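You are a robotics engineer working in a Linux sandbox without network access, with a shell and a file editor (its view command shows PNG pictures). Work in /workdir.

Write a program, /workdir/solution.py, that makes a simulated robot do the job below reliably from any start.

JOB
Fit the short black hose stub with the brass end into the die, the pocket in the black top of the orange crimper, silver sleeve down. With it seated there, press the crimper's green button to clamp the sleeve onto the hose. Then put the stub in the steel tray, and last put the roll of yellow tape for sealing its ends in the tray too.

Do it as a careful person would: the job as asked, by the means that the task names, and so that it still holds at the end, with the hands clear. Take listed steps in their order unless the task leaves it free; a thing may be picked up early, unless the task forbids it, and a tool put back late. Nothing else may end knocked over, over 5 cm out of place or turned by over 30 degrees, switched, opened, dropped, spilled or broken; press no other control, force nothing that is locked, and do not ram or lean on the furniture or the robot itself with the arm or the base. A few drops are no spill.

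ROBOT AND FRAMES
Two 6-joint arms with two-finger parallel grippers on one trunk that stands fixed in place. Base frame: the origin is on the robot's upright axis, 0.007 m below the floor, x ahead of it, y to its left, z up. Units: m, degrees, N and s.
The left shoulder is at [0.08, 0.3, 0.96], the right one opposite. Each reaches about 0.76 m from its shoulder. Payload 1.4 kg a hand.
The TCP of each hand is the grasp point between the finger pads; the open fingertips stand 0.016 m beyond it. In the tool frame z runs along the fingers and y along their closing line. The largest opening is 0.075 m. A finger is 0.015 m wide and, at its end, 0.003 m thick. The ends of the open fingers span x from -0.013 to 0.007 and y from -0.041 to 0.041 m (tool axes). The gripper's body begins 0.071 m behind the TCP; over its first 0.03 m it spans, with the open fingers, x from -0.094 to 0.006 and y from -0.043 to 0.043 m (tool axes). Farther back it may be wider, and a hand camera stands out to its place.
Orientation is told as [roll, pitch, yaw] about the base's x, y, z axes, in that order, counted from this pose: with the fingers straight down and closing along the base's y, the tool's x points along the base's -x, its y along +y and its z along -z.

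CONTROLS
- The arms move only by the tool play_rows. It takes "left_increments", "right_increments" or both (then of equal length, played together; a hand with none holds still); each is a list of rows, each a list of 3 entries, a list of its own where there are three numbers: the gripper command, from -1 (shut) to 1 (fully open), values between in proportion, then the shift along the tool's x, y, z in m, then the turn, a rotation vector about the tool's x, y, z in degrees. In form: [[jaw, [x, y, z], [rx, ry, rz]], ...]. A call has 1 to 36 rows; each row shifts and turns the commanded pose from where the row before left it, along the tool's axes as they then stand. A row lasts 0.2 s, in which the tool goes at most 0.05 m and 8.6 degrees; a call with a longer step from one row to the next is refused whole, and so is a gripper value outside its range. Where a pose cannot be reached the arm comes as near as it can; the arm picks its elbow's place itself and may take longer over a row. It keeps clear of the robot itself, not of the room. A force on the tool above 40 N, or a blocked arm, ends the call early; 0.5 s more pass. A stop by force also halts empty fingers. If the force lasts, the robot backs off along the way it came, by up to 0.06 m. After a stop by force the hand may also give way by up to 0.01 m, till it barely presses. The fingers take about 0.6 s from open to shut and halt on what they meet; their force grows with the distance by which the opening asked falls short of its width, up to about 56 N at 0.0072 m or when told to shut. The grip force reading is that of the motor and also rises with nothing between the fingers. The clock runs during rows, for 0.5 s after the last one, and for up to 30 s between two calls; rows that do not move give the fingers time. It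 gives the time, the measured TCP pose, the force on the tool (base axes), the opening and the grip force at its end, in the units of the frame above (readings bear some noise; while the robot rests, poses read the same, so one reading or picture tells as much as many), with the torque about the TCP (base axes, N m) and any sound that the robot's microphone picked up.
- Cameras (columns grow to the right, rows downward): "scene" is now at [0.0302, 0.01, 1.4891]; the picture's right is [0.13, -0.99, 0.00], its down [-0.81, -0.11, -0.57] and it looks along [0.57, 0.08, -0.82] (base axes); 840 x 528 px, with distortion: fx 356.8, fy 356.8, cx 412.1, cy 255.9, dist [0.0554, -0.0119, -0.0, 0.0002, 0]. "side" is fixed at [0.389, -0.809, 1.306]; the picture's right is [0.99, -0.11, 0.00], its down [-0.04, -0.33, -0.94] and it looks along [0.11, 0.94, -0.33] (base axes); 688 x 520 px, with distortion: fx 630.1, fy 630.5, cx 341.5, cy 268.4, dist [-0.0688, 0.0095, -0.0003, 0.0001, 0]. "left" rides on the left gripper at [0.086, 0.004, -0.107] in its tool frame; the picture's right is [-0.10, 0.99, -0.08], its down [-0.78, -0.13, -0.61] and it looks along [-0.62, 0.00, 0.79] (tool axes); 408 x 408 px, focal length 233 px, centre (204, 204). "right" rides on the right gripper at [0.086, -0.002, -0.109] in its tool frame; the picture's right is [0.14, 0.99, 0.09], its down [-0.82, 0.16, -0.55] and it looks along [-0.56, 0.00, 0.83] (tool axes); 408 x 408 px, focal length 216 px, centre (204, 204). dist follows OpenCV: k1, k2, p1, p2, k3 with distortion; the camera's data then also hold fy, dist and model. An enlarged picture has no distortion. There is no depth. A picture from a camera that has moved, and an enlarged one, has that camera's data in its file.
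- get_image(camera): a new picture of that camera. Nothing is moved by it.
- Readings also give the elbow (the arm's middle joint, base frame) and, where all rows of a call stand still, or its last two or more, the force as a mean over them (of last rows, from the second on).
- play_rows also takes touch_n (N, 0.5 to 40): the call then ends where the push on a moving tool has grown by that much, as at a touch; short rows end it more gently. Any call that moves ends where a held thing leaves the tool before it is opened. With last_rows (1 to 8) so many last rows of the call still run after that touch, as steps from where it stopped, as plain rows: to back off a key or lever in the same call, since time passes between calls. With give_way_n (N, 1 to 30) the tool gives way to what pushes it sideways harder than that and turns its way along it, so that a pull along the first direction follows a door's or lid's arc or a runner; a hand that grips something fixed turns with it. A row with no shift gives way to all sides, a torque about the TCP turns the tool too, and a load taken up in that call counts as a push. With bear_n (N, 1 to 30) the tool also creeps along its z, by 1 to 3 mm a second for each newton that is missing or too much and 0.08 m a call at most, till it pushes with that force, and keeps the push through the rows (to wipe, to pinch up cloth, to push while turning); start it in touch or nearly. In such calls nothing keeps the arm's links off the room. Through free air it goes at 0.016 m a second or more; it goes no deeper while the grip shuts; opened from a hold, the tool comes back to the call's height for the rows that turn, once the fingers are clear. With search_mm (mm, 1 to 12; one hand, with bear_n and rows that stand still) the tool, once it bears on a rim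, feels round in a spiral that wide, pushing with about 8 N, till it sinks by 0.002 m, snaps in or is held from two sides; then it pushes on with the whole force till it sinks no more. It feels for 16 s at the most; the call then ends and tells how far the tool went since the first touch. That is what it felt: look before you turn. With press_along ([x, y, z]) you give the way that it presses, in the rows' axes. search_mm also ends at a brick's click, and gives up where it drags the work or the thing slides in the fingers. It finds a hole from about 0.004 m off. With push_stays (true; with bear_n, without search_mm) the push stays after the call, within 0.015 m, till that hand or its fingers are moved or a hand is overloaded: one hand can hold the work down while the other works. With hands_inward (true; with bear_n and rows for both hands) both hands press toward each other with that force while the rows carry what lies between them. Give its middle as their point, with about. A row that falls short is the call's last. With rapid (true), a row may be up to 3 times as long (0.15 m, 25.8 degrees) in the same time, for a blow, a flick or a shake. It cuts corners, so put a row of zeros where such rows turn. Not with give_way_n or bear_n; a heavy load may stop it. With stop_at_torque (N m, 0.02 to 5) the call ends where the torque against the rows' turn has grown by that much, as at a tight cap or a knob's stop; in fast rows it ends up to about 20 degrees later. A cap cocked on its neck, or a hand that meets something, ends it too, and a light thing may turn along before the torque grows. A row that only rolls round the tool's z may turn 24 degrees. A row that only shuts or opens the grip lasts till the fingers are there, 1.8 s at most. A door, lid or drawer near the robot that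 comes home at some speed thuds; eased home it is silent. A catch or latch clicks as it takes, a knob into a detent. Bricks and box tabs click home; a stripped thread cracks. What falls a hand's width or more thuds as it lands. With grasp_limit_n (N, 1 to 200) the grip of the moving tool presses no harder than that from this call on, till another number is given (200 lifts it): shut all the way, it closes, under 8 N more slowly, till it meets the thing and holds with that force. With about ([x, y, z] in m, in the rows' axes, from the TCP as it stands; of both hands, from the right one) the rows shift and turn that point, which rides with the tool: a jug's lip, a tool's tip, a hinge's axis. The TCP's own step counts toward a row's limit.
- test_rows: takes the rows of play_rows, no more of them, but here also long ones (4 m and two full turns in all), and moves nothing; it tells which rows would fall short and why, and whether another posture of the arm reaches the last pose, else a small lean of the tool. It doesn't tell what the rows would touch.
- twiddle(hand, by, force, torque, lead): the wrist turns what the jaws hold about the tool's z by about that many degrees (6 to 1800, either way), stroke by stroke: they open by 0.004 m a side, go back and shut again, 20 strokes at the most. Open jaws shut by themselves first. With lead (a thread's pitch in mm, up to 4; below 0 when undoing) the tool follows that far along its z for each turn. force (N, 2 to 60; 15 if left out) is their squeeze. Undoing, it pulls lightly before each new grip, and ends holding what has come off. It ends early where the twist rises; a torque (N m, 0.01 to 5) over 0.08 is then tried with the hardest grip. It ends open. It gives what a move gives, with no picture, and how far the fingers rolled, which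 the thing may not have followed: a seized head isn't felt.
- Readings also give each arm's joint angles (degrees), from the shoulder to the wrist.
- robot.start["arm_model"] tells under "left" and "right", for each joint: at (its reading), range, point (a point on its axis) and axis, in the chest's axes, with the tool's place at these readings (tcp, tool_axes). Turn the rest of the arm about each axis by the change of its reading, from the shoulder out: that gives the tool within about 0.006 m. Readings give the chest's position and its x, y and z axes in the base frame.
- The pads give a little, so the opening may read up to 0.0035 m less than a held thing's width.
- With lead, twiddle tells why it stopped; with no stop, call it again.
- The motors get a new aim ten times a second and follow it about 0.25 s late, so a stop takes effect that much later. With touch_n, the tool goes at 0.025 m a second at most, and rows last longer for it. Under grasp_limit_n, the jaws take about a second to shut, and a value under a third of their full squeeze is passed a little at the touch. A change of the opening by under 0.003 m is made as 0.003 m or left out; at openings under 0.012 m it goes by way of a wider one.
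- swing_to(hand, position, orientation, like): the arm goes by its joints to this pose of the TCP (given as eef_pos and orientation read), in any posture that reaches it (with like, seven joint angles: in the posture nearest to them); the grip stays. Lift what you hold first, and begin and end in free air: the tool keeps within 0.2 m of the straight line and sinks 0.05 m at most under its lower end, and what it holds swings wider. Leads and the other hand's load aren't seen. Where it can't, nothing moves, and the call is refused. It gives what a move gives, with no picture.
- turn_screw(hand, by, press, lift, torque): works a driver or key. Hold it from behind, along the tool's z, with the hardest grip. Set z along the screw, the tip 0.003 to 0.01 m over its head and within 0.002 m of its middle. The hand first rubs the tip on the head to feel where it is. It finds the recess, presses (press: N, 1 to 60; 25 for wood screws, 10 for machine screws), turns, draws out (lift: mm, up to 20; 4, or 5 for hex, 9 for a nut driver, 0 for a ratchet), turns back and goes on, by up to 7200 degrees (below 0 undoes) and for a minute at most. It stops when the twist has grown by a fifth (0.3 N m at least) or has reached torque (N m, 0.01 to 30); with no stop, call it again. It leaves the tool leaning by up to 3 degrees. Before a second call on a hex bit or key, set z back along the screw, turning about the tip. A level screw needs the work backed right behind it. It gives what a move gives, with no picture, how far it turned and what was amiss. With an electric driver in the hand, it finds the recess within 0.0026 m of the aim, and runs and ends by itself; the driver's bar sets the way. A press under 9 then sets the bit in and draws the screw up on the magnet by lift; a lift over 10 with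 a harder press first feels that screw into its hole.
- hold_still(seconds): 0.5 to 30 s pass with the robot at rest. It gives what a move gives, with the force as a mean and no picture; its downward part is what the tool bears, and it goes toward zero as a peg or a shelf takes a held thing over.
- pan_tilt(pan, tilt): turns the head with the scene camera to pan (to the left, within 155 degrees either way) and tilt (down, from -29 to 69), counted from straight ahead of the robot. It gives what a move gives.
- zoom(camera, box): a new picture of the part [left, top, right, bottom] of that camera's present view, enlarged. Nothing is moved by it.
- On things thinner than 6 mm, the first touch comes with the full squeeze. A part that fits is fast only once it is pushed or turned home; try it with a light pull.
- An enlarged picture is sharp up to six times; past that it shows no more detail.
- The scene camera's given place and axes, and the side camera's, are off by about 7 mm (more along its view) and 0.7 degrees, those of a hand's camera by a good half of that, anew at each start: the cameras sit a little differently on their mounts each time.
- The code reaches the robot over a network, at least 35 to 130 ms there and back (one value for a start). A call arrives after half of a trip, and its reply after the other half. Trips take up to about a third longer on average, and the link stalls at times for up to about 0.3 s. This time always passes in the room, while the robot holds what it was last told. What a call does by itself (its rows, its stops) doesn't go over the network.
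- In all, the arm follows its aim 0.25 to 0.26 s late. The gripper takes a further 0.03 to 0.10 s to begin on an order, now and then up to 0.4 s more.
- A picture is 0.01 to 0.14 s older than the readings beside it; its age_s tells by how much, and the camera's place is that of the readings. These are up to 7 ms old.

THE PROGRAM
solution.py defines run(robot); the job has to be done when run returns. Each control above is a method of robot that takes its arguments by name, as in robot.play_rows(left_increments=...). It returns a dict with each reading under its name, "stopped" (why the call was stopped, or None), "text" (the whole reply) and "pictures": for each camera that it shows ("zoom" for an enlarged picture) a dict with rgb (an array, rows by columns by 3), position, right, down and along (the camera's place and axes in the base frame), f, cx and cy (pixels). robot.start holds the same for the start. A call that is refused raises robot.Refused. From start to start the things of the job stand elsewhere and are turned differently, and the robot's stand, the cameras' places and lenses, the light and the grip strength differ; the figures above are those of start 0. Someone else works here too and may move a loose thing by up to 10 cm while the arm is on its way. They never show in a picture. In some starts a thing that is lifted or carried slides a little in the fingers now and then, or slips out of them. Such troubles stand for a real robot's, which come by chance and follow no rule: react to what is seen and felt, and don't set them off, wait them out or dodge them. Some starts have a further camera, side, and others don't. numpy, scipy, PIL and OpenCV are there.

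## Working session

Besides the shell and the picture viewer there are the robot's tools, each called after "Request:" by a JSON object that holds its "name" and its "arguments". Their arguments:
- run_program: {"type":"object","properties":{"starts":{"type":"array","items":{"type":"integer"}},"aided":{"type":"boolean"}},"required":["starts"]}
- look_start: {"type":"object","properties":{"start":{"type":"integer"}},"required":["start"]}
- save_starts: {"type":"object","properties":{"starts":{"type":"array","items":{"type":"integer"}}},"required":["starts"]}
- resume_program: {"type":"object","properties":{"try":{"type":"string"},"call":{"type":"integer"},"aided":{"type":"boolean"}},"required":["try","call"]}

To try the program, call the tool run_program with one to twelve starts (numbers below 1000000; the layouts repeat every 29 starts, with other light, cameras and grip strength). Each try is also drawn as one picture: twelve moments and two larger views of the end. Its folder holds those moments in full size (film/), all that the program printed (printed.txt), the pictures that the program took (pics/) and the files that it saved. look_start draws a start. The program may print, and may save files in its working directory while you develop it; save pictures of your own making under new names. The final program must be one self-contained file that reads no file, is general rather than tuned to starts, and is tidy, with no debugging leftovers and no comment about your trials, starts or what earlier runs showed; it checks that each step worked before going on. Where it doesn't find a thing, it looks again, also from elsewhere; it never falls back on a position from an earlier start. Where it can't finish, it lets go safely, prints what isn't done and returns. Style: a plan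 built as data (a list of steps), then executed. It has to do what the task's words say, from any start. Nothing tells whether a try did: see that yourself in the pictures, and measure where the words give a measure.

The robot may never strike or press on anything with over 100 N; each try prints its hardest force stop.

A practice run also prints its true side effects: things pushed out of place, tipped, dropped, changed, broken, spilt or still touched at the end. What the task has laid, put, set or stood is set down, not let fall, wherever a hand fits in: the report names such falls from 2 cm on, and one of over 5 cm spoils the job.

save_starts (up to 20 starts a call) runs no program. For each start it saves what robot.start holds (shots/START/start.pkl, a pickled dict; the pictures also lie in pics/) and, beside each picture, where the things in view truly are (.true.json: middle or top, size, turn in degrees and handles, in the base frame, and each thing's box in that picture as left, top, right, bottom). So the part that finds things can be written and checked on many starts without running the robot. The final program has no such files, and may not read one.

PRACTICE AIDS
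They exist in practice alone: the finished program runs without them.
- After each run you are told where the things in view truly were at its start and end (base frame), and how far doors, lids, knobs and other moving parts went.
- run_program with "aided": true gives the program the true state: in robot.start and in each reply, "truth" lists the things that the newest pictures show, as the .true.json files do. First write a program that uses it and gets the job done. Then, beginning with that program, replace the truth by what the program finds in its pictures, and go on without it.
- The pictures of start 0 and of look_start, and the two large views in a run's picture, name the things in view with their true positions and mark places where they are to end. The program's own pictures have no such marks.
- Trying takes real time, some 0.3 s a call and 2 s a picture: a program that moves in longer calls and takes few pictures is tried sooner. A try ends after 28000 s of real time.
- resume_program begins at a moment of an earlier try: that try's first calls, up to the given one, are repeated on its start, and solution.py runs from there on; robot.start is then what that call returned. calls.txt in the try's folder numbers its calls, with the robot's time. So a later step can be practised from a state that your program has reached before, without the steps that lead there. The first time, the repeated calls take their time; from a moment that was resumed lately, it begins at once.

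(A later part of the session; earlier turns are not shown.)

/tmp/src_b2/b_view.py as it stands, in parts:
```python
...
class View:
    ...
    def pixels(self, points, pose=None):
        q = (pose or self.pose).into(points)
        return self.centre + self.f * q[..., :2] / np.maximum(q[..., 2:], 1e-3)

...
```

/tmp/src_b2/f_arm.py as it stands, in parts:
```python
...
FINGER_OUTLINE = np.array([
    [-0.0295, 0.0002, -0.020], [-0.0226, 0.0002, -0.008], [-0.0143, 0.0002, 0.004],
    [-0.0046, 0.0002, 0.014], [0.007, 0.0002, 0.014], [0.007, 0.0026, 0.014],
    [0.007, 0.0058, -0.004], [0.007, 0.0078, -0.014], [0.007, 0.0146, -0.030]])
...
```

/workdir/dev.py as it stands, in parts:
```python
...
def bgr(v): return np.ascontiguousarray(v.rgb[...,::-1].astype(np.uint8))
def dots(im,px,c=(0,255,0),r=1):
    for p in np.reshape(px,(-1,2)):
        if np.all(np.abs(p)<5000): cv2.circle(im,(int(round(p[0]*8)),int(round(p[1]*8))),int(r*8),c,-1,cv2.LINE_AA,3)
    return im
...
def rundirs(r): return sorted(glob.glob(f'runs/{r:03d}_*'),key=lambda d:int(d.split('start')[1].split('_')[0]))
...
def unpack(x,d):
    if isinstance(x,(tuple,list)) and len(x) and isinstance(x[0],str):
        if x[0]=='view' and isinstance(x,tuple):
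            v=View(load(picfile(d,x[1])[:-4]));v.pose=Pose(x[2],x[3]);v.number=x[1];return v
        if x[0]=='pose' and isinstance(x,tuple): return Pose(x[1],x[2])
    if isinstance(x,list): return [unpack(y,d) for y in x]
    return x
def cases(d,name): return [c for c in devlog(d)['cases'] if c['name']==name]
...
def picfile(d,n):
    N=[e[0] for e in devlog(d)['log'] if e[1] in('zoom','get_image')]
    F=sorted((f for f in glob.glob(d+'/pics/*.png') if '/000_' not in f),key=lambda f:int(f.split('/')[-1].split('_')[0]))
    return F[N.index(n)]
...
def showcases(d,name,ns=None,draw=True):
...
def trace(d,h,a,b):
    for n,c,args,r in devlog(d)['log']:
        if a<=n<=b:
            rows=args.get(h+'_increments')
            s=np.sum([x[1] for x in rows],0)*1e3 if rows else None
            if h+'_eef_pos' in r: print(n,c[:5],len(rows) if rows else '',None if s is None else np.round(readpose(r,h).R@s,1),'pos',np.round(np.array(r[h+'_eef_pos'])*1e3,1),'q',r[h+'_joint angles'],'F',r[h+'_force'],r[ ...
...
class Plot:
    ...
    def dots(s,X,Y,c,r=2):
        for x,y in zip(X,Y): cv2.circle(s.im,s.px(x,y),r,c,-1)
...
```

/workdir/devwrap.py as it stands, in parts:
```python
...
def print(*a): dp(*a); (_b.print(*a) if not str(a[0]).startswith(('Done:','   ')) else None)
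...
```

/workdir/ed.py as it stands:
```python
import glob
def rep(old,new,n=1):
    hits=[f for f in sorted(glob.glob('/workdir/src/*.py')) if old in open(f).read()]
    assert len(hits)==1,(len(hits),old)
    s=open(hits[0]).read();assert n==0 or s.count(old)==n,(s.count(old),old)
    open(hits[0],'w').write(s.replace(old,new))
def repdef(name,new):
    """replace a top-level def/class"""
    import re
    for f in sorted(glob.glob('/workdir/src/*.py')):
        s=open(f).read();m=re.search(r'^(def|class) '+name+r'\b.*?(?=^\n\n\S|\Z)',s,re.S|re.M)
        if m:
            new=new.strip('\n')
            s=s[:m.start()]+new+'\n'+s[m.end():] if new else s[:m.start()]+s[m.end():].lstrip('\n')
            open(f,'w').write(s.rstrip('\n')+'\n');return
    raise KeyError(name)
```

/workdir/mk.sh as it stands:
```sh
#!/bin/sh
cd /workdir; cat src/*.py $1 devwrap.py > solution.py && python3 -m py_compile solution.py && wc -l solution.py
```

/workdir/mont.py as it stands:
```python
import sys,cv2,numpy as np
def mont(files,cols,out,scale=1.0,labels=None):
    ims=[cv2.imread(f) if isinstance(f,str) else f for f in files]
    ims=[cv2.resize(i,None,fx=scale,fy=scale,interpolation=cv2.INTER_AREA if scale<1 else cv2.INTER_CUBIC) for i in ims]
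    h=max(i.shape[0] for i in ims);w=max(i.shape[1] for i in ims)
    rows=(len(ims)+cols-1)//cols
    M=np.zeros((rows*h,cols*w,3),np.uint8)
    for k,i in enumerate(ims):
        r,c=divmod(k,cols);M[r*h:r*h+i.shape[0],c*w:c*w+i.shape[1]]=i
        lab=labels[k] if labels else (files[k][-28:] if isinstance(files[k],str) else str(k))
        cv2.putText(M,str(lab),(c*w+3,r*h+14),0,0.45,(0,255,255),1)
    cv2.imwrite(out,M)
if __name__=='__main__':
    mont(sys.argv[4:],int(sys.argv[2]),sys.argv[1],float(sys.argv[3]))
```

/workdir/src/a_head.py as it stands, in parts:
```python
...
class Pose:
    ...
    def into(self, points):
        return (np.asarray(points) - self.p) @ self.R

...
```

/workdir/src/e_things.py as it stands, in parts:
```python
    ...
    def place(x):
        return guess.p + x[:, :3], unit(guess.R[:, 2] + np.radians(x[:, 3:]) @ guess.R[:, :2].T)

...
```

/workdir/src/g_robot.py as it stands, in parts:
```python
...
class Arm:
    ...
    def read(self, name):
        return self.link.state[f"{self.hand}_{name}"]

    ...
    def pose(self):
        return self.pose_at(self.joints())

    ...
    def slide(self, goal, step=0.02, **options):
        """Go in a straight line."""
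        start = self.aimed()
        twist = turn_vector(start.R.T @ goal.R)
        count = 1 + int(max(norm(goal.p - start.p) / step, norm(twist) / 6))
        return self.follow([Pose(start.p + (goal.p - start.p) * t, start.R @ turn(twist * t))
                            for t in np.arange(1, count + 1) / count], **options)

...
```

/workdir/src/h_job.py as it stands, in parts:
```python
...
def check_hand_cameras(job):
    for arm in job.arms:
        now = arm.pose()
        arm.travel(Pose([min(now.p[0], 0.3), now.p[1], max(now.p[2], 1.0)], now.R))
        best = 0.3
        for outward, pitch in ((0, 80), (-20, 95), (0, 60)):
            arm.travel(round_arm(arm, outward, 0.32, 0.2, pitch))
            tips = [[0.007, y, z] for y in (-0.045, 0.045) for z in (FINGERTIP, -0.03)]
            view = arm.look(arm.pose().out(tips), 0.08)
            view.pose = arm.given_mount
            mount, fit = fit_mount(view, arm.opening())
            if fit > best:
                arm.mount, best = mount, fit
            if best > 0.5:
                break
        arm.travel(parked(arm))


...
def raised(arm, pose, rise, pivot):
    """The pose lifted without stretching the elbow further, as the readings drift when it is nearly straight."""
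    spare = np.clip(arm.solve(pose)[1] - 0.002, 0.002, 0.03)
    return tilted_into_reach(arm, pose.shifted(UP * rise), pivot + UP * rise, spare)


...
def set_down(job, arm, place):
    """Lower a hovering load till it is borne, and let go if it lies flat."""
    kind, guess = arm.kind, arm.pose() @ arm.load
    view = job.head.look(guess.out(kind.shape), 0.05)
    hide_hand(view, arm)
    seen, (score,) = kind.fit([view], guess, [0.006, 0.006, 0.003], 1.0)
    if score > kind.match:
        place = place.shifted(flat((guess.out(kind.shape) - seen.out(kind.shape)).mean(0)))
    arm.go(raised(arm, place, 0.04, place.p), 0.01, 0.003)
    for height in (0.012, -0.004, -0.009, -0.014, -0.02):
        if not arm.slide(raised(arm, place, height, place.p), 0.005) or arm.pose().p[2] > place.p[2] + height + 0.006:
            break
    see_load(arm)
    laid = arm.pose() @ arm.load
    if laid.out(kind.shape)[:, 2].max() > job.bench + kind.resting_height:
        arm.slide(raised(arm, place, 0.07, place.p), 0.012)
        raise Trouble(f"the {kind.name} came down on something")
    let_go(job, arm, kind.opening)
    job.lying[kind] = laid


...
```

Request:
{"name": "run_program", "arguments": {"starts": [290,291,292,293,294,295,296,297,298,299,300,301]}}

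```text
start 290: the program ran to its end; ended at 240 s after 162 calls; force stops 0; side effects: none; picture: runs/033_start290/film.png
truly, at the start (base frame, m): hydraulic hose stub middle [0.474, -0.128, 0.968], turned -103.0 degrees; crimp button middle [0.6, -0.296, 0.923], slid to -0.0 (shut 0.0, open 0.004); parts tray middle [0.499, 0.127, 0.904], turned -7.0 degrees; electrical tape roll middle [0.514, 0.281, 0.896], turned 26.0 degrees; rusty brake rotor middle [0.496, -0.617, 0.905], turned 88.0 degrees; wheel spacer middle [0.766, 0.205, 0.895], turned 37.0 degrees; crimper jaw middle [0.704, -0.24, 0.966], slid to 0.0 (shut 0.0, open 0.018)
truly, at the end (base frame, m): hydraulic hose stub middle [0.48, 0.123, 0.902], turned 69.0 degrees; crimp button middle [0.6, -0.296, 0.923], slid to -0.0 (shut 0.0, open 0.004); parts tray middle [0.499, 0.126, 0.904], turned -6.0 degrees; electrical tape roll middle [0.559, 0.142, 0.9], turned 64.0 degrees; rusty brake rotor middle [0.496, -0.617, 0.905], turned 88.0 degrees
truly, parts that move: crimp button slides from 0 (shut) to 4 (open) mm: -0 at the start, -0 to 4 on the way, -0 at the end; crimper jaw slides from 0 (shut) to 18 (open) mm: 0 at the start, 0 to 14.1 on the way, 0.7 at the end; drill chuck turns from 0 (shut) to 360 (open) degrees: 0 at the start, 0 to 0 on the way, 0 at the end; drill press switch turns from 0 (shut) to 90 (open) degrees: 0 at the start, 0 to 0 on the way, 0 at the end; drill quill slides from 0 (shut) to 85 (open) mm: -0 at the start, -0 to -0 on the way, -0 at the end
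Could not lay the tape in the tray: the roll came down on something.
calls 162 time 238.1

start 291: the program ran to its end; ended at 235 s after 155 calls; force stops 0; side effects: none; picture: runs/033_start291/film.png
truly, at the start (base frame, m): hydraulic hose stub middle [0.462, -0.014, 0.97], turned -87.0 degrees; crimp button middle [0.616, -0.15, 0.925], slid to -0.0 (shut 0.0, open 0.004); parts tray middle [0.448, 0.183, 0.906], turned -109.0 degrees; electrical tape roll middle [0.484, 0.388, 0.898], turned -62.0 degrees; wheel spacer middle [0.618, 0.459, 0.897], turned 145.0 degrees; rusty brake rotor middle [0.602, -0.51, 0.907], turned 93.0 degrees
truly, at the end (base frame, m): hydraulic hose stub middle [0.453, 0.166, 0.904], turned -156.0 degrees; crimp button middle [0.616, -0.15, 0.925], slid to -0.0 (shut 0.0, open 0.004); parts tray middle [0.446, 0.183, 0.906], turned -109.0 degrees; electrical tape roll middle [0.4, 0.137, 0.902], turned -97.0 degrees; drill chuck middle [0.572, 0.649, 1.181], turned to 0.0 degrees (shut 0.0, open 360.0); drill press switch middle [0.51, 0.643, 1.359], turned to -0.0 degrees (shut 0.0, open 90.0); drill quill middle [0.572, 0.649, 1.304], slid to -0.0 (shut 0.0, open 0.085); rusty brake rotor middle [0.602, -0.51, 0.907], turned 93.0 degrees; wheel spacer middle [0.618, 0.459, 0.897], turned 145.0 degrees
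truly, parts that move: crimp button slides from 0 (shut) to 4 (open) mm: -0 at the start, -0 to 4 on the way, -0 at the end; drill chuck turns from 0 (shut) to 360 (open) degrees: 0 at the start, 0 to 0 on the way, 0 at the end; drill press switch turns from 0 (shut) to 90 (open) degrees: -0 at the start, -0 to -0 on the way, -0 at the end; drill quill slides from 0 (shut) to 85 (open) mm: -0 at the start, -0 to -0 on the way, -0 at the end; drill feed lever turns from 0 (shut) to 85 (open) degrees: -0 at the start, -0 to -0 on the way, -0 at the end; crimper jaw slides from 0 (shut) to 18 (open) mm: 0 at the start, 0 to 13.4 on the way, 0.7 at the end
calls 155 time 233.1

start 292: the program ran to its end; ended at 262 s after 166 calls; force stops 0; side effects: none; picture: runs/033_start292/film.png
truly, at the start (base frame, m): hydraulic hose stub middle [0.58, -0.174, 0.959], turned -86.0 degrees; crimp button middle [0.736, -0.315, 0.914], slid to -0.0 (shut 0.0, open 0.004); parts tray middle [0.579, 0.058, 0.895], turned -151.0 degrees; electrical tape roll middle [0.54, 0.239, 0.887], turned 54.0 degrees; wheel spacer middle [0.751, 0.287, 0.886], turned 134.0 degrees; crimper jaw middle [0.828, -0.239, 0.957], slid to 0.0 (shut 0.0, open 0.018); drill chuck middle [0.686, 0.485, 1.169], turned to 0.0 degrees (shut 0.0, open 360.0)
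truly, at the end (base frame, m): hydraulic hose stub middle [0.539, 0.042, 0.893], turned -107.0 degrees; crimp button middle [0.736, -0.315, 0.914], slid to -0.0 (shut 0.0, open 0.004); parts tray middle [0.579, 0.058, 0.895], turned -151.0 degrees; electrical tape roll middle [0.604, 0.094, 0.891], turned 25.0 degrees; drill chuck middle [0.686, 0.485, 1.169], turned to 0.0 degrees (shut 0.0, open 360.0); drill press switch middle [0.624, 0.478, 1.348], turned to 0.0 degrees (shut 0.0, open 90.0)
truly, parts that move: crimp button slides from 0 (shut) to 4 (open) mm: -0 at the start, -0 to 4 on the way, -0 at the end; crimper jaw slides from 0 (shut) to 18 (open) mm: 0 at the start, 0 to 14.1 on the way, 0.7 at the end; drill chuck turns from 0 (shut) to 360 (open) degrees: 0 at the start, 0 to 0 on the way, 0 at the end; drill press switch turns from 0 (shut) to 90 (open) degrees: 0 at the start, 0 to 0 on the way, 0 at the end; drill quill slides from 0 (shut) to 85 (open) mm: -0 at the start, -0 to -0 on the way, -0 at the end; drill feed lever turns from 0 (shut) to 85 (open) degrees: -0 at the start, -0 to -0 on the way, -0 at the end
calls 166 time 260.2

start 293: the program ran to its end; ended at 239 s after 161 calls; force stops 0; side effects: none; picture: runs/033_start293/film.png
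truly, at the start (base frame, m): hydraulic hose stub middle [0.491, -0.063, 0.953], turned -87.0 degrees; crimp button middle [0.638, -0.21, 0.908], slid to -0.0 (shut 0.0, open 0.004); parts tray middle [0.465, 0.121, 0.89], turned -72.0 degrees; electrical tape roll middle [0.431, 0.418, 0.882], turned -45.0 degrees; crimper jaw middle [0.733, -0.139, 0.951], slid to 0.0 (shut 0.0, open 0.018); rusty brake rotor middle [0.647, -0.626, 0.89], turned 111.0 degrees; wheel spacer middle [0.725, 0.333, 0.88], turned 133.0 degrees
truly, at the end (base frame, m): hydraulic hose stub middle [0.452, 0.1, 0.888], turned -148.0 degrees; crimp button middle [0.638, -0.21, 0.908], slid to -0.0 (shut 0.0, open 0.004); parts tray middle [0.464, 0.121, 0.89], turned -72.0 degrees; electrical tape roll middle [0.469, 0.182, 0.886], turned -64.0 degrees; drill chuck middle [0.628, 0.591, 1.164], turned to 0.0 degrees (shut 0.0, open 360.0); drill press switch middle [0.565, 0.587, 1.342], turned to 0.0 degrees (shut 0.0, open 90.0); drill quill middle [0.628, 0.591, 1.287], slid to -0.0 (shut 0.0, open 0.085)
truly, parts that move: crimp button slides from 0 (shut) to 4 (open) mm: -0 at the start, -0 to 4 on the way, -0 at the end; crimper jaw slides from 0 (shut) to 18 (open) mm: 0 at the start, 0 to 14.1 on the way, 0.7 at the end; drill chuck turns from 0 (shut) to 360 (open) degrees: 0 at the start, 0 to 0 on the way, 0 at the end; drill press switch turns from 0 (shut) to 90 (open) degrees: 0 at the start, 0 to 0 on the way, 0 at the end; drill quill slides from 0 (shut) to 85 (open) mm: -0 at the start, -0 to -0 on the way, -0 at the end; drill feed lever turns from 0 (shut) to 85 (open) degrees: -0 at the start, -0 to -0 on the way, -0 at the end
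calls 161 time 236.4

start 294: the program ran to its end; ended at 262 s after 169 calls; force stops 0; side effects: none; picture: runs/033_start294/film.png
truly, at the start (base frame, m): hydraulic hose stub middle [0.46, -0.037, 0.951], turned -84.0 degrees; crimp button middle [0.59, -0.2, 0.906], slid to -0.0 (shut 0.0, open 0.004); parts tray middle [0.491, 0.147, 0.888], turned 92.0 degrees; electrical tape roll middle [0.514, 0.402, 0.88], turned 76.0 degrees; rusty brake rotor middle [0.514, -0.592, 0.888], turned 120.0 degrees; wheel spacer middle [0.704, 0.419, 0.878], turned 117.0 degrees; crimper jaw middle [0.692, -0.139, 0.949], slid to 0.0 (shut 0.0, open 0.018)
truly, at the end (base frame, m): hydraulic hose stub middle [0.472, 0.125, 0.886], turned -162.0 degrees; crimp button middle [0.59, -0.2, 0.906], slid to -0.0 (shut 0.0, open 0.004); parts tray middle [0.491, 0.147, 0.888], turned 92.0 degrees; electrical tape roll middle [0.516, 0.196, 0.884], turned 58.0 degrees; rusty brake rotor middle [0.514, -0.592, 0.888], turned 120.0 degrees; drill chuck middle [0.665, 0.597, 1.162], turned to 0.0 degrees (shut 0.0, open 360.0); drill press switch middle [0.602, 0.6, 1.34], turned to 0.0 degrees (shut 0.0, open 90.0)
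truly, parts that move: crimp button slides from 0 (shut) to 4 (open) mm: -0 at the start, -0 to 4 on the way, -0 at the end; crimper jaw slides from 0 (shut) to 18 (open) mm: 0 at the start, 0 to 14.2 on the way, 0.7 at the end; drill press switch turns from 0 (shut) to 90 (open) degrees: 0 at the start, 0 to 0 on the way, 0 at the end; drill chuck turns from 0 (shut) to 360 (open) degrees: 0 at the start, 0 to 0 on the way, 0 at the end; drill quill slides from 0 (shut) to 85 (open) mm: -0 at the start, -0 to -0 on the way, -0 at the end; drill feed lever turns from 0 (shut) to 85 (open) degrees: -0 at the start, -0 to -0 on the way, -0 at the end
Could not pick up the tape: the roll is no longer where it was.
calls 169 time 259.5

start 295: the program ran to its end; ended at 250 s after 159 calls; force stops 0; side effects: none; picture: runs/033_start295/film.png
truly, at the start (base frame, m): hydraulic hose stub middle [0.476, -0.087, 0.966], turned -100.0 degrees; crimp button middle [0.604, -0.249, 0.921], slid to -0.0 (shut 0.0, open 0.004); parts tray middle [0.492, 0.113, 0.902], turned -88.0 degrees; electrical tape roll middle [0.462, 0.322, 0.894], turned -155.0 degrees; rusty brake rotor middle [0.529, -0.58, 0.903], turned 94.0 degrees; crimper jaw middle [0.707, -0.189, 0.964], slid to 0.0 (shut 0.0, open 0.018)
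truly, at the end (base frame, m): hydraulic hose stub middle [0.475, 0.09, 0.9], turned -154.0 degrees; crimp button middle [0.604, -0.249, 0.921], slid to -0.0 (shut 0.0, open 0.004); parts tray middle [0.49, 0.113, 0.902], turned -88.0 degrees; electrical tape roll middle [0.503, 0.167, 0.898], turned -169.0 degrees; rusty brake rotor middle [0.529, -0.58, 0.903], turned 94.0 degrees; drill press switch middle [0.627, 0.552, 1.355], turned to 0.0 degrees (shut 0.0, open 90.0); drill chuck middle [0.689, 0.548, 1.176], turned to 0.0 degrees (shut 0.0, open 360.0)
truly, parts that move: crimp button slides from 0 (shut) to 4 (open) mm: -0 at the start, -0 to 1.8 on the way, -0 at the end; crimper jaw slides from 0 (shut) to 18 (open) mm: 0 at the start, 0 to 13.8 on the way, 0.6 at the end; drill chuck turns from 0 (shut) to 360 (open) degrees: 0 at the start, 0 to 0 on the way, 0 at the end; drill press switch turns from 0 (shut) to 90 (open) degrees: 0 at the start, 0 to 0 on the way, 0 at the end; drill quill slides from 0 (shut) to 85 (open) mm: -0 at the start, -0 to -0 on the way, -0 at the end; drill feed lever turns from 0 (shut) to 85 (open) degrees: -0 at the start, -0 to -0 on the way, -0 at the end
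calls 159 time 247.4

start 296: the program ran to its end; ended at 245 s after 153 calls; force stops 0; side effects: none; picture: runs/033_start296/film.png
truly, at the start (base frame, m): hydraulic hose stub middle [0.48, -0.041, 0.955], turned -75.0 degrees; crimp button middle [0.623, -0.192, 0.91], slid to -0.0 (shut 0.0, open 0.004); parts tray middle [0.497, 0.205, 0.892], turned -16.0 degrees; electrical tape roll middle [0.545, 0.385, 0.884], turned -123.0 degrees; rusty brake rotor middle [0.552, -0.554, 0.892], turned 38.0 degrees; wheel spacer middle [0.703, 0.389, 0.882], turned 136.0 degrees
truly, at the end (base frame, m): hydraulic hose stub middle [0.467, 0.198, 0.89], turned 60.0 degrees; crimp button middle [0.623, -0.192, 0.91], slid to -0.0 (shut 0.0, open 0.004); parts tray middle [0.497, 0.205, 0.892], turned -16.0 degrees; electrical tape roll middle [0.562, 0.212, 0.888], turned -118.0 degrees; rusty brake rotor middle [0.552, -0.554, 0.892], turned 38.0 degrees; drill chuck middle [0.65, 0.608, 1.166], turned to 0.0 degrees (shut 0.0, open 360.0); drill press switch middle [0.588, 0.607, 1.344], turned to -0.0 degrees (shut 0.0, open 90.0); drill quill middle [0.65, 0.608, 1.289], slid to -0.0 (shut 0.0, open 0.085)
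truly, parts that move: crimp button slides from 0 (shut) to 4 (open) mm: -0 at the start, -0 to 4 on the way, -0 at the end; drill chuck turns from 0 (shut) to 360 (open) degrees: 0 at the start, 0 to 0 on the way, 0 at the end; drill quill slides from 0 (shut) to 85 (open) mm: -0 at the start, -0 to -0 on the way, -0 at the end; drill feed lever turns from 0 (shut) to 85 (open) degrees: -0 at the start, -0 to -0 on the way, -0 at the end; crimper jaw slides from 0 (shut) to 18 (open) mm: 0 at the start, 0 to 14.2 on the way, 0.7 at the end; drill press switch turns from 0 (shut) to 90 (open) degrees: -0 at the start, -0 to -0 on the way, -0 at the end
calls 153 time 243.1

start 297: the program ran to its end; ended at 222 s after 150 calls; force stops 0; side effects: none; picture: runs/033_start297/film.png
truly, at the start (base frame, m): hydraulic hose stub middle [0.437, -0.139, 0.967], turned -103.0 degrees; crimper die top [0.668, -0.226, 0.946], turned -97.0 degrees; crimp button middle [0.557, -0.313, 0.922], slid to -0.0 (shut 0.0, open 0.004); parts tray middle [0.457, 0.066, 0.904], turned 67.0 degrees; electrical tape roll middle [0.512, 0.28, 0.896], turned 134.0 degrees; crimper jaw middle [0.664, -0.26, 0.965], slid to 0.0 (shut 0.0, open 0.018); rusty brake rotor middle [0.458, -0.63, 0.904], turned 43.0 degrees; wheel spacer middle [0.726, 0.204, 0.894], turned 122.0 degrees
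truly, at the end (base frame, m): hydraulic hose stub middle [0.449, 0.037, 0.902], turned -163.0 degrees; crimper die top [0.668, -0.226, 0.946], turned -97.0 degrees; crimp button middle [0.557, -0.313, 0.922], slid to -0.0 (shut 0.0, open 0.004); parts tray middle [0.457, 0.066, 0.904], turned 67.0 degrees; electrical tape roll middle [0.489, 0.106, 0.9], turned 112.0 degrees; rusty brake rotor middle [0.458, -0.63, 0.904], turned 43.0 degrees; drill chuck middle [0.693, 0.476, 1.178], turned to 0.0 degrees (shut 0.0, open 360.0)
truly, parts that move: crimp button slides from 0 (shut) to 4 (open) mm: -0 at the start, -0 to 4 on the way, -0 at the end; crimper jaw slides from 0 (shut) to 18 (open) mm: 0 at the start, 0 to 14.2 on the way, 0.7 at the end; drill chuck turns from 0 (shut) to 360 (open) degrees: 0 at the start, 0 to 0 on the way, 0 at the end; drill press switch turns from 0 (shut) to 90 (open) degrees: 0 at the start, 0 to 0 on the way, 0 at the end; drill quill slides from 0 (shut) to 85 (open) mm: -0 at the start, -0 to -0 on the way, -0 at the end; drill feed lever turns from 0 (shut) to 85 (open) degrees: -0 at the start, -0 to -0 on the way, -0 at the end
calls 150 time 219.8

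start 298: the program ran to its end; ended at 231 s after 163 calls; force stops 0; side effects: none; picture: runs/033_start298/film.png
truly, at the start (base frame, m): hydraulic hose stub middle [0.466, -0.046, 0.951], turned -94.0 degrees; crimper die top [0.708, -0.095, 0.93], turned -87.0 degrees; crimp button middle [0.613, -0.199, 0.906], slid to -0.0 (shut 0.0, open 0.004); parts tray middle [0.471, 0.145, 0.888], turned -86.0 degrees; electrical tape roll middle [0.445, 0.351, 0.88], turned -85.0 degrees; wheel spacer middle [0.699, 0.402, 0.878], turned 81.0 degrees; rusty brake rotor middle [0.585, -0.618, 0.888], turned 111.0 degrees; crimper jaw middle [0.709, -0.129, 0.949], slid to 0.0 (shut 0.0, open 0.018)
truly, at the end (base frame, m): hydraulic hose stub middle [0.446, 0.123, 0.886], turned -161.0 degrees; crimp button middle [0.613, -0.199, 0.906], slid to -0.0 (shut 0.0, open 0.004); parts tray middle [0.47, 0.145, 0.888], turned -86.0 degrees; electrical tape roll middle [0.486, 0.198, 0.884], turned -112.0 degrees; drill chuck middle [0.617, 0.602, 1.162], turned to 0.0 degrees (shut 0.0, open 360.0); drill press switch middle [0.554, 0.599, 1.34], turned to 0.0 degrees (shut 0.0, open 90.0); drill quill middle [0.617, 0.602, 1.285], slid to -0.0 (shut 0.0, open 0.085); rusty brake rotor middle [0.585, -0.618, 0.888], turned 111.0 degrees
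truly, parts that move: crimp button slides from 0 (shut) to 4 (open) mm: -0 at the start, -0 to 4 on the way, -0 at the end; crimper jaw slides from 0 (shut) to 18 (open) mm: 0 at the start, 0 to 14.2 on the way, 0.7 at the end; drill chuck turns from 0 (shut) to 360 (open) degrees: 0 at the start, 0 to 0 on the way, 0 at the end; drill press switch turns from 0 (shut) to 90 (open) degrees: 0 at the start, 0 to 0 on the way, 0 at the end; drill quill slides from 0 (shut) to 85 (open) mm: -0 at the start, -0 to -0 on the way, -0 at the end; drill feed lever turns from 0 (shut) to 85 (open) degrees: -0 at the start, -0 to -0 on the way, -0 at the end
calls 163 time 228.9

start 299: the program ran to its end; ended at 300 s after 187 calls; force stops 0; side effects: none; picture: runs/033_start299/film.png
truly, at the start (base frame, m): hydraulic hose stub middle [0.456, -0.03, 0.96], turned -89.0 degrees; crimp button middle [0.6, -0.176, 0.915], slid to -0.0 (shut 0.0, open 0.004); parts tray middle [0.508, 0.22, 0.896], turned 4.0 degrees; electrical tape roll middle [0.471, 0.437, 0.888], turned -133.0 degrees; rusty brake rotor middle [0.529, -0.515, 0.897], turned 55.0 degrees; wheel spacer middle [0.646, 0.415, 0.887], turned 105.0 degrees; crimper jaw middle [0.698, -0.108, 0.958], slid to 0.0 (shut 0.0, open 0.018)
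truly, at the end (base frame, m): hydraulic hose stub middle [0.497, 0.255, 0.894], turned -109.0 degrees; crimp button middle [0.6, -0.176, 0.915], slid to -0.0 (shut 0.0, open 0.004); parts tray middle [0.508, 0.22, 0.896], turned 4.0 degrees; electrical tape roll middle [0.446, 0.202, 0.892], turned 179.0 degrees; rusty brake rotor middle [0.529, -0.515, 0.897], turned 55.0 degrees; drill chuck middle [0.617, 0.624, 1.171], turned to 0.0 degrees (shut 0.0, open 360.0); drill press switch middle [0.555, 0.623, 1.349], turned to -0.0 degrees (shut 0.0, open 90.0); drill quill middle [0.617, 0.624, 1.294], slid to -0.0 (shut 0.0, open 0.085)
truly, parts that move: crimp button slides from 0 (shut) to 4 (open) mm: -0 at the start, -0 to 4 on the way, -0 at the end; crimper jaw slides from 0 (shut) to 18 (open) mm: 0 at the start, 0 to 13.4 on the way, 0.7 at the end; drill chuck turns from 0 (shut) to 360 (open) degrees: 0 at the start, 0 to 0 on the way, 0 at the end; drill press switch turns from 0 (shut) to 90 (open) degrees: -0 at the start, -0 to -0 on the way, -0 at the end; drill quill slides from 0 (shut) to 85 (open) mm: -0 at the start, -0 to -0 on the way, -0 at the end; drill feed lever turns from 0 (shut) to 85 (open) degrees: -0 at the start, -0 to -0 on the way, -0 at the end
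Could not pick up the tape: the roll slipped out of the fingers.
Could not pick up the tape: the roll slipped out of the fingers.
calls 187 time 298.5

start 300: the program ran to its end; ended at 284 s after 189 calls; force stops 0; side effects: none; picture: runs/033_start300/film.png
truly, at the start (base frame, m): hydraulic hose stub middle [0.549, -0.117, 0.969], turned -84.0 degrees; crimp button middle [0.672, -0.28, 0.924], slid to -0.0 (shut 0.0, open 0.004); parts tray middle [0.56, 0.088, 0.905], turned -82.0 degrees; electrical tape roll middle [0.672, 0.335, 0.897], turned 131.0 degrees; crimper jaw middle [0.777, -0.225, 0.967], slid to 0.0 (shut 0.0, open 0.018); rusty brake rotor middle [0.629, -0.659, 0.906], turned 33.0 degrees
truly, at the end (base frame, m): hydraulic hose stub middle [0.555, 0.072, 0.903], turned -154.0 degrees; crimp button middle [0.672, -0.28, 0.924], slid to -0.0 (shut 0.0, open 0.004); parts tray middle [0.56, 0.088, 0.905], turned -82.0 degrees; electrical tape roll middle [0.581, 0.154, 0.901], turned 163.0 degrees
truly, parts that move: crimp button slides from 0 (shut) to 4 (open) mm: -0 at the start, -0 to 4 on the way, -0 at the end; crimper jaw slides from 0 (shut) to 18 (open) mm: 0 at the start, 0 to 14.2 on the way, 0.7 at the end; drill chuck turns from 0 (shut) to 360 (open) degrees: 0 at the start, 0 to 0 on the way, 0 at the end; drill quill slides from 0 (shut) to 85 (open) mm: -0 at the start, -0 to -0 on the way, -0 at the end; drill press switch turns from 0 (shut) to 90 (open) degrees: 0 at the start, 0 to 0 on the way, 0 at the end
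Could not pick up the tape: the roll is no longer where it was.
calls 189 time 282.2

start 301: the program ran to its end; ended at 242 s after 157 calls; force stops 0; side effects: none; picture: runs/033_start301/film.png
truly, at the start (base frame, m): hydraulic hose stub middle [0.424, -0.011, 0.962], turned -74.0 degrees; crimper die top [0.663, -0.047, 0.941], turned -86.0 degrees; crimp button middle [0.571, -0.154, 0.917], slid to -0.0 (shut 0.0, open 0.004); parts tray middle [0.459, 0.246, 0.899], turned -3.0 degrees; electrical tape roll middle [0.363, 0.478, 0.891], turned -151.0 degrees; rusty brake rotor middle [0.575, -0.481, 0.899], turned 138.0 degrees; drill chuck middle [0.556, 0.647, 1.173], turned to 0.0 degrees (shut 0.0, open 360.0); wheel spacer middle [0.604, 0.421, 0.889], turned 64.0 degrees; crimper jaw middle [0.666, -0.082, 0.96], slid to 0.0 (shut 0.0, open 0.018); drill press switch middle [0.494, 0.643, 1.351], turned to 0.0 degrees (shut 0.0, open 90.0)
truly, at the end (base frame, m): hydraulic hose stub middle [0.425, 0.248, 0.897], turned -49.0 degrees; crimper die top [0.663, -0.047, 0.941], turned -86.0 degrees; crimp button middle [0.571, -0.154, 0.917], slid to -0.0 (shut 0.0, open 0.004); parts tray middle [0.457, 0.244, 0.899], turned -3.0 degrees; electrical tape roll middle [0.513, 0.243, 0.895], turned 176.0 degrees; drill chuck middle [0.556, 0.647, 1.173], turned to 0.0 degrees (shut 0.0, open 360.0); drill press switch middle [0.494, 0.643, 1.351], turned to 0.0 degrees (shut 0.0, open 90.0); drill quill middle [0.556, 0.647, 1.296], slid to -0.0 (shut 0.0, open 0.085); rusty brake rotor middle [0.575, -0.481, 0.899], turned 138.0 degrees; wheel spacer middle [0.604, 0.421, 0.889], turned 64.0 degrees
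truly, parts that move: crimp button slides from 0 (shut) to 4 (open) mm: -0 at the start, -0 to 4 on the way, -0 at the end; drill chuck turns from 0 (shut) to 360 (open) degrees: 0 at the start, 0 to 0 on the way, 0 at the end; crimper jaw slides from 0 (shut) to 18 (open) mm: 0 at the start, 0 to 14.2 on the way, 0.7 at the end; drill press switch turns from 0 (shut) to 90 (open) degrees: 0 at the start, 0 to 0 on the way, 0 at the end; drill quill slides from 0 (shut) to 85 (open) mm: -0 at the start, -0 to -0 on the way, -0 at the end; drill feed lever turns from 0 (shut) to 85 (open) degrees: -0 at the start, -0 to -0 on the way, -0 at the end
calls 157 time 240.4
```

```bash
cd /workdir && sed -n '/Done: pick up the tape/,/Could not lay/p' runs/033_start290/dev.txt | sed 's/err .*//; s/ [0-9.]*s score//' | head -11 | cut -c1-150; python3 summ.py 33 | sed 's/let hnan t mnan,nan//g; s/  */ /g' | cut -c1-230; cat > t.py <<'EOF'
exec(open('dev.py').read())
d='runs/033_start290';C=cases(d,'fit_tape');ns=sorted({c['n'] for c in C});print(ns)
A=[];seen=set()
for n in ns[4:10]: A.append(showcases(d,'fit_tape',[n])[-1])
cv2.imwrite('/tmp/h.png',np.vstack([np.hstack(A[:3]),np.hstack(A[3:6])]))
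EOF
python3 t.py
```

```text
Done: pick up the tape.
   [133] choose_pose 2.7s left pitch 28 q [-21.3  47.6  51.4  59.1  23.2 -56.3] reach 28 leeway [0.7 0.8 0.9] cost 0.7
   [136] fit_tape [0.6] at [573.8 144.6 959.8] 
   [136] fit_tape [0.6] at [574.1 144.8 959.6] 
   [136] slid 0.7 mid [1.7 0.4 8.7] axis [-46.1  -1.9 -88.7] open 0.0612
   [138] fit_tape [0.3] at [570.1 142.4 959.3] 
   [142] fit_tape [0.6] at [577.9 144.  928. ] 
   [142] fit_tape [0.6] at [577.9 143.9 928. ] 
   [142] slid 0.9 mid [ 1.4 -0.1  9.2] axis [-46.1  -2.6 -88.7] open 0.0612
Could not lay the tape in the tray: the roll came down on something.
Done: pick up the tape.
290: G17.9 L91/-0/-16° L88/1/-18°(s6) off1,-2,6 q58 | J14 J14 | G16.3 L85/-3/-8°(s8) L83/-1/-11°(s8) | G61.2 L2/9 
 Could not lay the tape in the tray: the roll came down on something.
 
291: G17.9 L92/1/-17° off-0,4,6 q43 | J13 J14 | G16.9 L83/0/-12° L83/4/-14°(s7) | G62.5 L-0/11 
292: mount0.38 G17.0 L95/2/-12° off14,-5,12 q27 | J14 J14 | G16.6(lag7) L71/9/-5°(s8) L72/14/-6°(s7) | G63.3 L2/9 
293: G18.2 L92/-1/-16° off1,2,8 q42 | J14 J14 | l:c17.2,l-0.1 G16.8 L82/3/-12°(s6) L81/6/-13°(s7) | G64.0 L-2/9 
294: G18.1 L92/0/-20° off-0,5,6 q64 | J14 J14 | l:c4.5,l0.3 G16.9 L85/2/-11° L84/6/-14°(s9) | 
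 Could not pick up the tape: the roll is no longer where it was.
 G60.8 L1/9 
295: mount0.35 mount0.41 G17.9 L90/1/-19° off11,-6,2 q57 | J14 J14 | l:c16.1,l-0.0 G16.3 L86/-1/-10° | G62.9 L-3/8 
296: G16.7 L91/1/-19° off2,-2,3 q44 | J14 J14 | l:c6.2,l0.3 r:c1.8,l0.7 G17.0 L81/1/-11° r:c1.9,l0.4 | G64.9 L-0/10 
297: G18.1 L92/-1/-17° off4,3,2 q85 | J14 J14 | G16.3 L99/2/-9°(s18) L98/6/-12°(s6) | G65.0 L-1/12 
298: G17.0 L89/2/-19° off4,4,5 q64 | J14 J14 | l:c3.9,l0.4 G16.0 L91/-4/-11°(s6) | G64.6 L-2/10 
299: G17.9 L92/-2/-18° off2,-1,6 q48 | J14 J14 | l:c1.8,l0.5 G16.9 L79/2/-12° | G65.3 
 !! call 134 play_rows: stopped in row 6 (left hand): the held thing left the tool; the commanded pose is now the measured one
 
 Could not pick up the tape: the roll slipped out of the fingers.
 G65.3 
 !! call 151 play_rows: stopped in row 7 (left hand): the held thing left the tool; the commanded pose is now the measured one
 
 Could not pick up the tape: the roll slipped out of the fingers.
 G64.5 L2/11 
300: mount0.43 G16.8 L90/3/-18° st0.45 off8,-1,5 q29 | J14 J14 | G16.0 L83/-4/-10°(s8) | 
 Could not pick up the tape: the roll is no longer where it was.
 G65.2 L2/9 
301: G16.6 L89/3/-20° off-2,0,2 q65 | J14 J14 | r:c1.7,l0.7 G17.1 L85/-0/-12° L83/4/-15°(s9) L83/5/-20°(s8) | G65.3 L-2/12 
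[26, 120, 124, 127, 133, 136, 138, 142, 146, 148, 154, 162]
```

View /tmp/h.png

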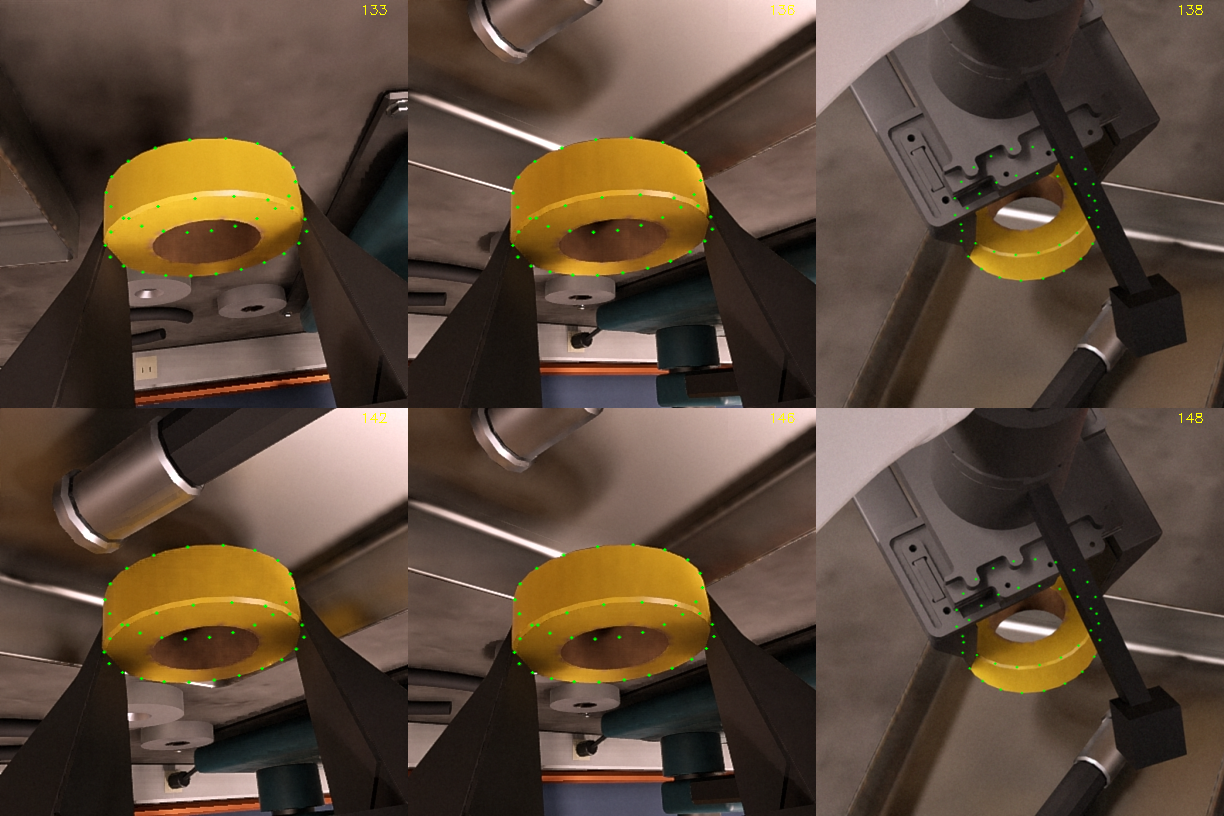

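```bash
cd /workdir && cat > t.py <<'EOF'
exec(open('dev.py').read())
d='runs/033_start290';trace(d,'left',139,141);trace(d,'left',149,153)
np.set_printoptions(precision=1)
T=[unpack(c['result'],d)[0] for c in cases(d,'fit_tray')];print([t.p*1e3 for t in T])
for c in cases(d,'fit_tape'):
    r=unpack(c['result'],d);print(c['n'],T[-2].into(r[0].p)*1e3,np.round(r[1],2)*100,end='; ')
EOF
python3 t.py | sed 's/q \[[^]]*\]//'
```

```text
139 play_ 3 [ -0.1  -0.2 -14.1] pos [565.9 135.8 962.6]  F [-5.8, 3.7, -2.2] 0.0612
140 play_ 2 [0.7 2.  5. ] pos [566.6 137.3 965. ]  F [-6.0, 2.3, -3.2] 0.0612
141 play_ 7 [  2.2  -1.5 -28.7] pos [570.5 136.1 944. ]  F [-0.1, 1.1, 0.6] 0.0612
149 play_ 2 [ -0.1  -0.2 -14.1] pos [566.1 136.3 963.6]  F [1.1, -0.9, 1.2] 0.0612
150 play_ 7 [  0.8   0.1 -27.4] pos [568.2 135.8 936.4]  F [1.1, -0.3, 1.7] 0.0612
151 play_ 5 [ -1.    0.7 -18.2] pos [567.1 136.5 921.8]  F [-4.7, 2.8, 0.1] 0.0612
152 play_ 3 [ 0.2 -0.1 -2.3] pos [567.2 136.3 921.8]  F [4.2, -1.4, 5.4] 0.0612
153 play_ 2 [ 0.2 -0.1 -3.7] pos [566.6 136.  921.7]  F [1.3, -2.1, 5.6] 0.0612
[array([502.4, 123.9, 906.5]), array([502.4, 123.4, 906.5]), array([502.4, 123.4, 906.5]), array([502.9, 123.4, 906.5])]
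26 [   2.  -156.5   -0.3] [75.]; 120 [   2.  -156.5   -0.3] [75.]; 124 [   1.6 -156.7   -5.8] [83.]; 127 [   1.3 -156.5   -5.9] [80.]; 133 [   5.  -156.9   63.7] [63.]; 133 [   4.8 -156.9   63.6] [63.]; 136 [-68.5 -29.2  53.3] [65.]; 136 [-68.8 -29.5  53.1] [65.]; 138 [-65.1 -26.7  52.8] [35.]; 142 [-72.7 -29.1  21.5] [59.]; 142 [-72.6 -29.   21.5] [59.]; 146 [-68.6 -29.2  54.2] [63.]; 146 [-68.6 -29.2  54.2] [63.]; 148 [-64.8 -25.7  53.5] [36.]; 154 [-68.7 -30.1  -0.8] [43.]; 154 [-68.9 -30.4  -0.9] [43.]; 162 [-62.4 -24.8  -0.1] [69.]; 
```

```bash
cd /workdir && cat > p8.py <<'EOF'
from ed import *
rep('''        if not arm.slide(raised(arm, place, height, place.p), 0.005) or arm.pose().p[2] > place.p[2] + height + 0.006:
            break
''','''        before = arm.pose().p[2]
        free = arm.slide(raised(arm, place, height, place.p), 0.005)
        sunk, lag = before - arm.pose().p[2], arm.pose().p[2] - place.p[2] - height
        if not free or lag > (0.012 if sunk > 0.002 else 0.005):
            break
''')
EOF
python3 p8.py; ./mk.sh; grep fit_mount runs/033_start29[25]/dev.txt runs/033_start300/dev.txt | cut -c10-; cat > t.py <<'EOF'
exec(open('dev.py').read())
A=[];B=[]
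for r in (28,29,31,33):
  for d in rundirs(r):
    best={}
    for c in cases(d,'fit_mount'):
        v,o=unpack(c['args'],d);m,s=unpack(c['result'],d);h=picfile(d,v.number);k=round(v.pose.p[1],5);best[k]=max(best.get(k,0),s)
        if d.endswith(('295','292')) and len(A)<8:
            im=bgr(v);cs=FINGER_OUTLINE+[0,o/2,0];dots(im,v.pixels(np.vstack([cs,cs*[1,-1,1]]),m),r=2);cv2.putText(im,'%s %.2f'%(d[-3:],s),(5,20),0,.7,(0,255,255));A.append(cv2.resize(im,(280,280),interpolation=cv2.INTER_AREA))
    B+=best.values()
print(np.round(np.sort(B)[:10],2))
while len(A)<8:A.append(0*A[0])
cv2.imwrite('/tmp/h.png',np.vstack([np.hstack(A[:4]),np.hstack(A[4:])]))
EOF
python3 t.py
```

```text
2180 solution.py
start292/dev.txt:   [3] fit_mount 0.1s 0.38 [ 2.4 -2.8 -6.6]
start292/dev.txt:   [5] fit_mount 0.1s 0.56 [ 2.2 -2.8 -6.2]
start292/dev.txt:   [9] fit_mount 0.1s 0.69 [-3.7  1.   0.4]
start295/dev.txt:   [3] fit_mount 0.1s 0.35 [-1.7  0.7 -4.8]
start295/dev.txt:   [5] fit_mount 0.1s 0.41 [-4.3  0.3  3.8]
start295/dev.txt:   [7] fit_mount 0.1s 0.55 [-3.4  0.8  1.3]
start295/dev.txt:   [11] fit_mount 0.1s 0.61 [ 1.5 -1.1 -2.8]
start300/dev.txt:   [3] fit_mount 0.1s 0.43 [ 0.   0.  -1.9]
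start300/dev.txt:   [5] fit_mount 0.1s 0.56 [ 0.1  0.1 -2.2]
start300/dev.txt:   [9] fit_mount 0.1s 0.60 [-0.6  1.9  3.2]
[0.51 0.51 0.51 0.52 0.53 0.54 0.54 0.54 0.55 0.55]
```

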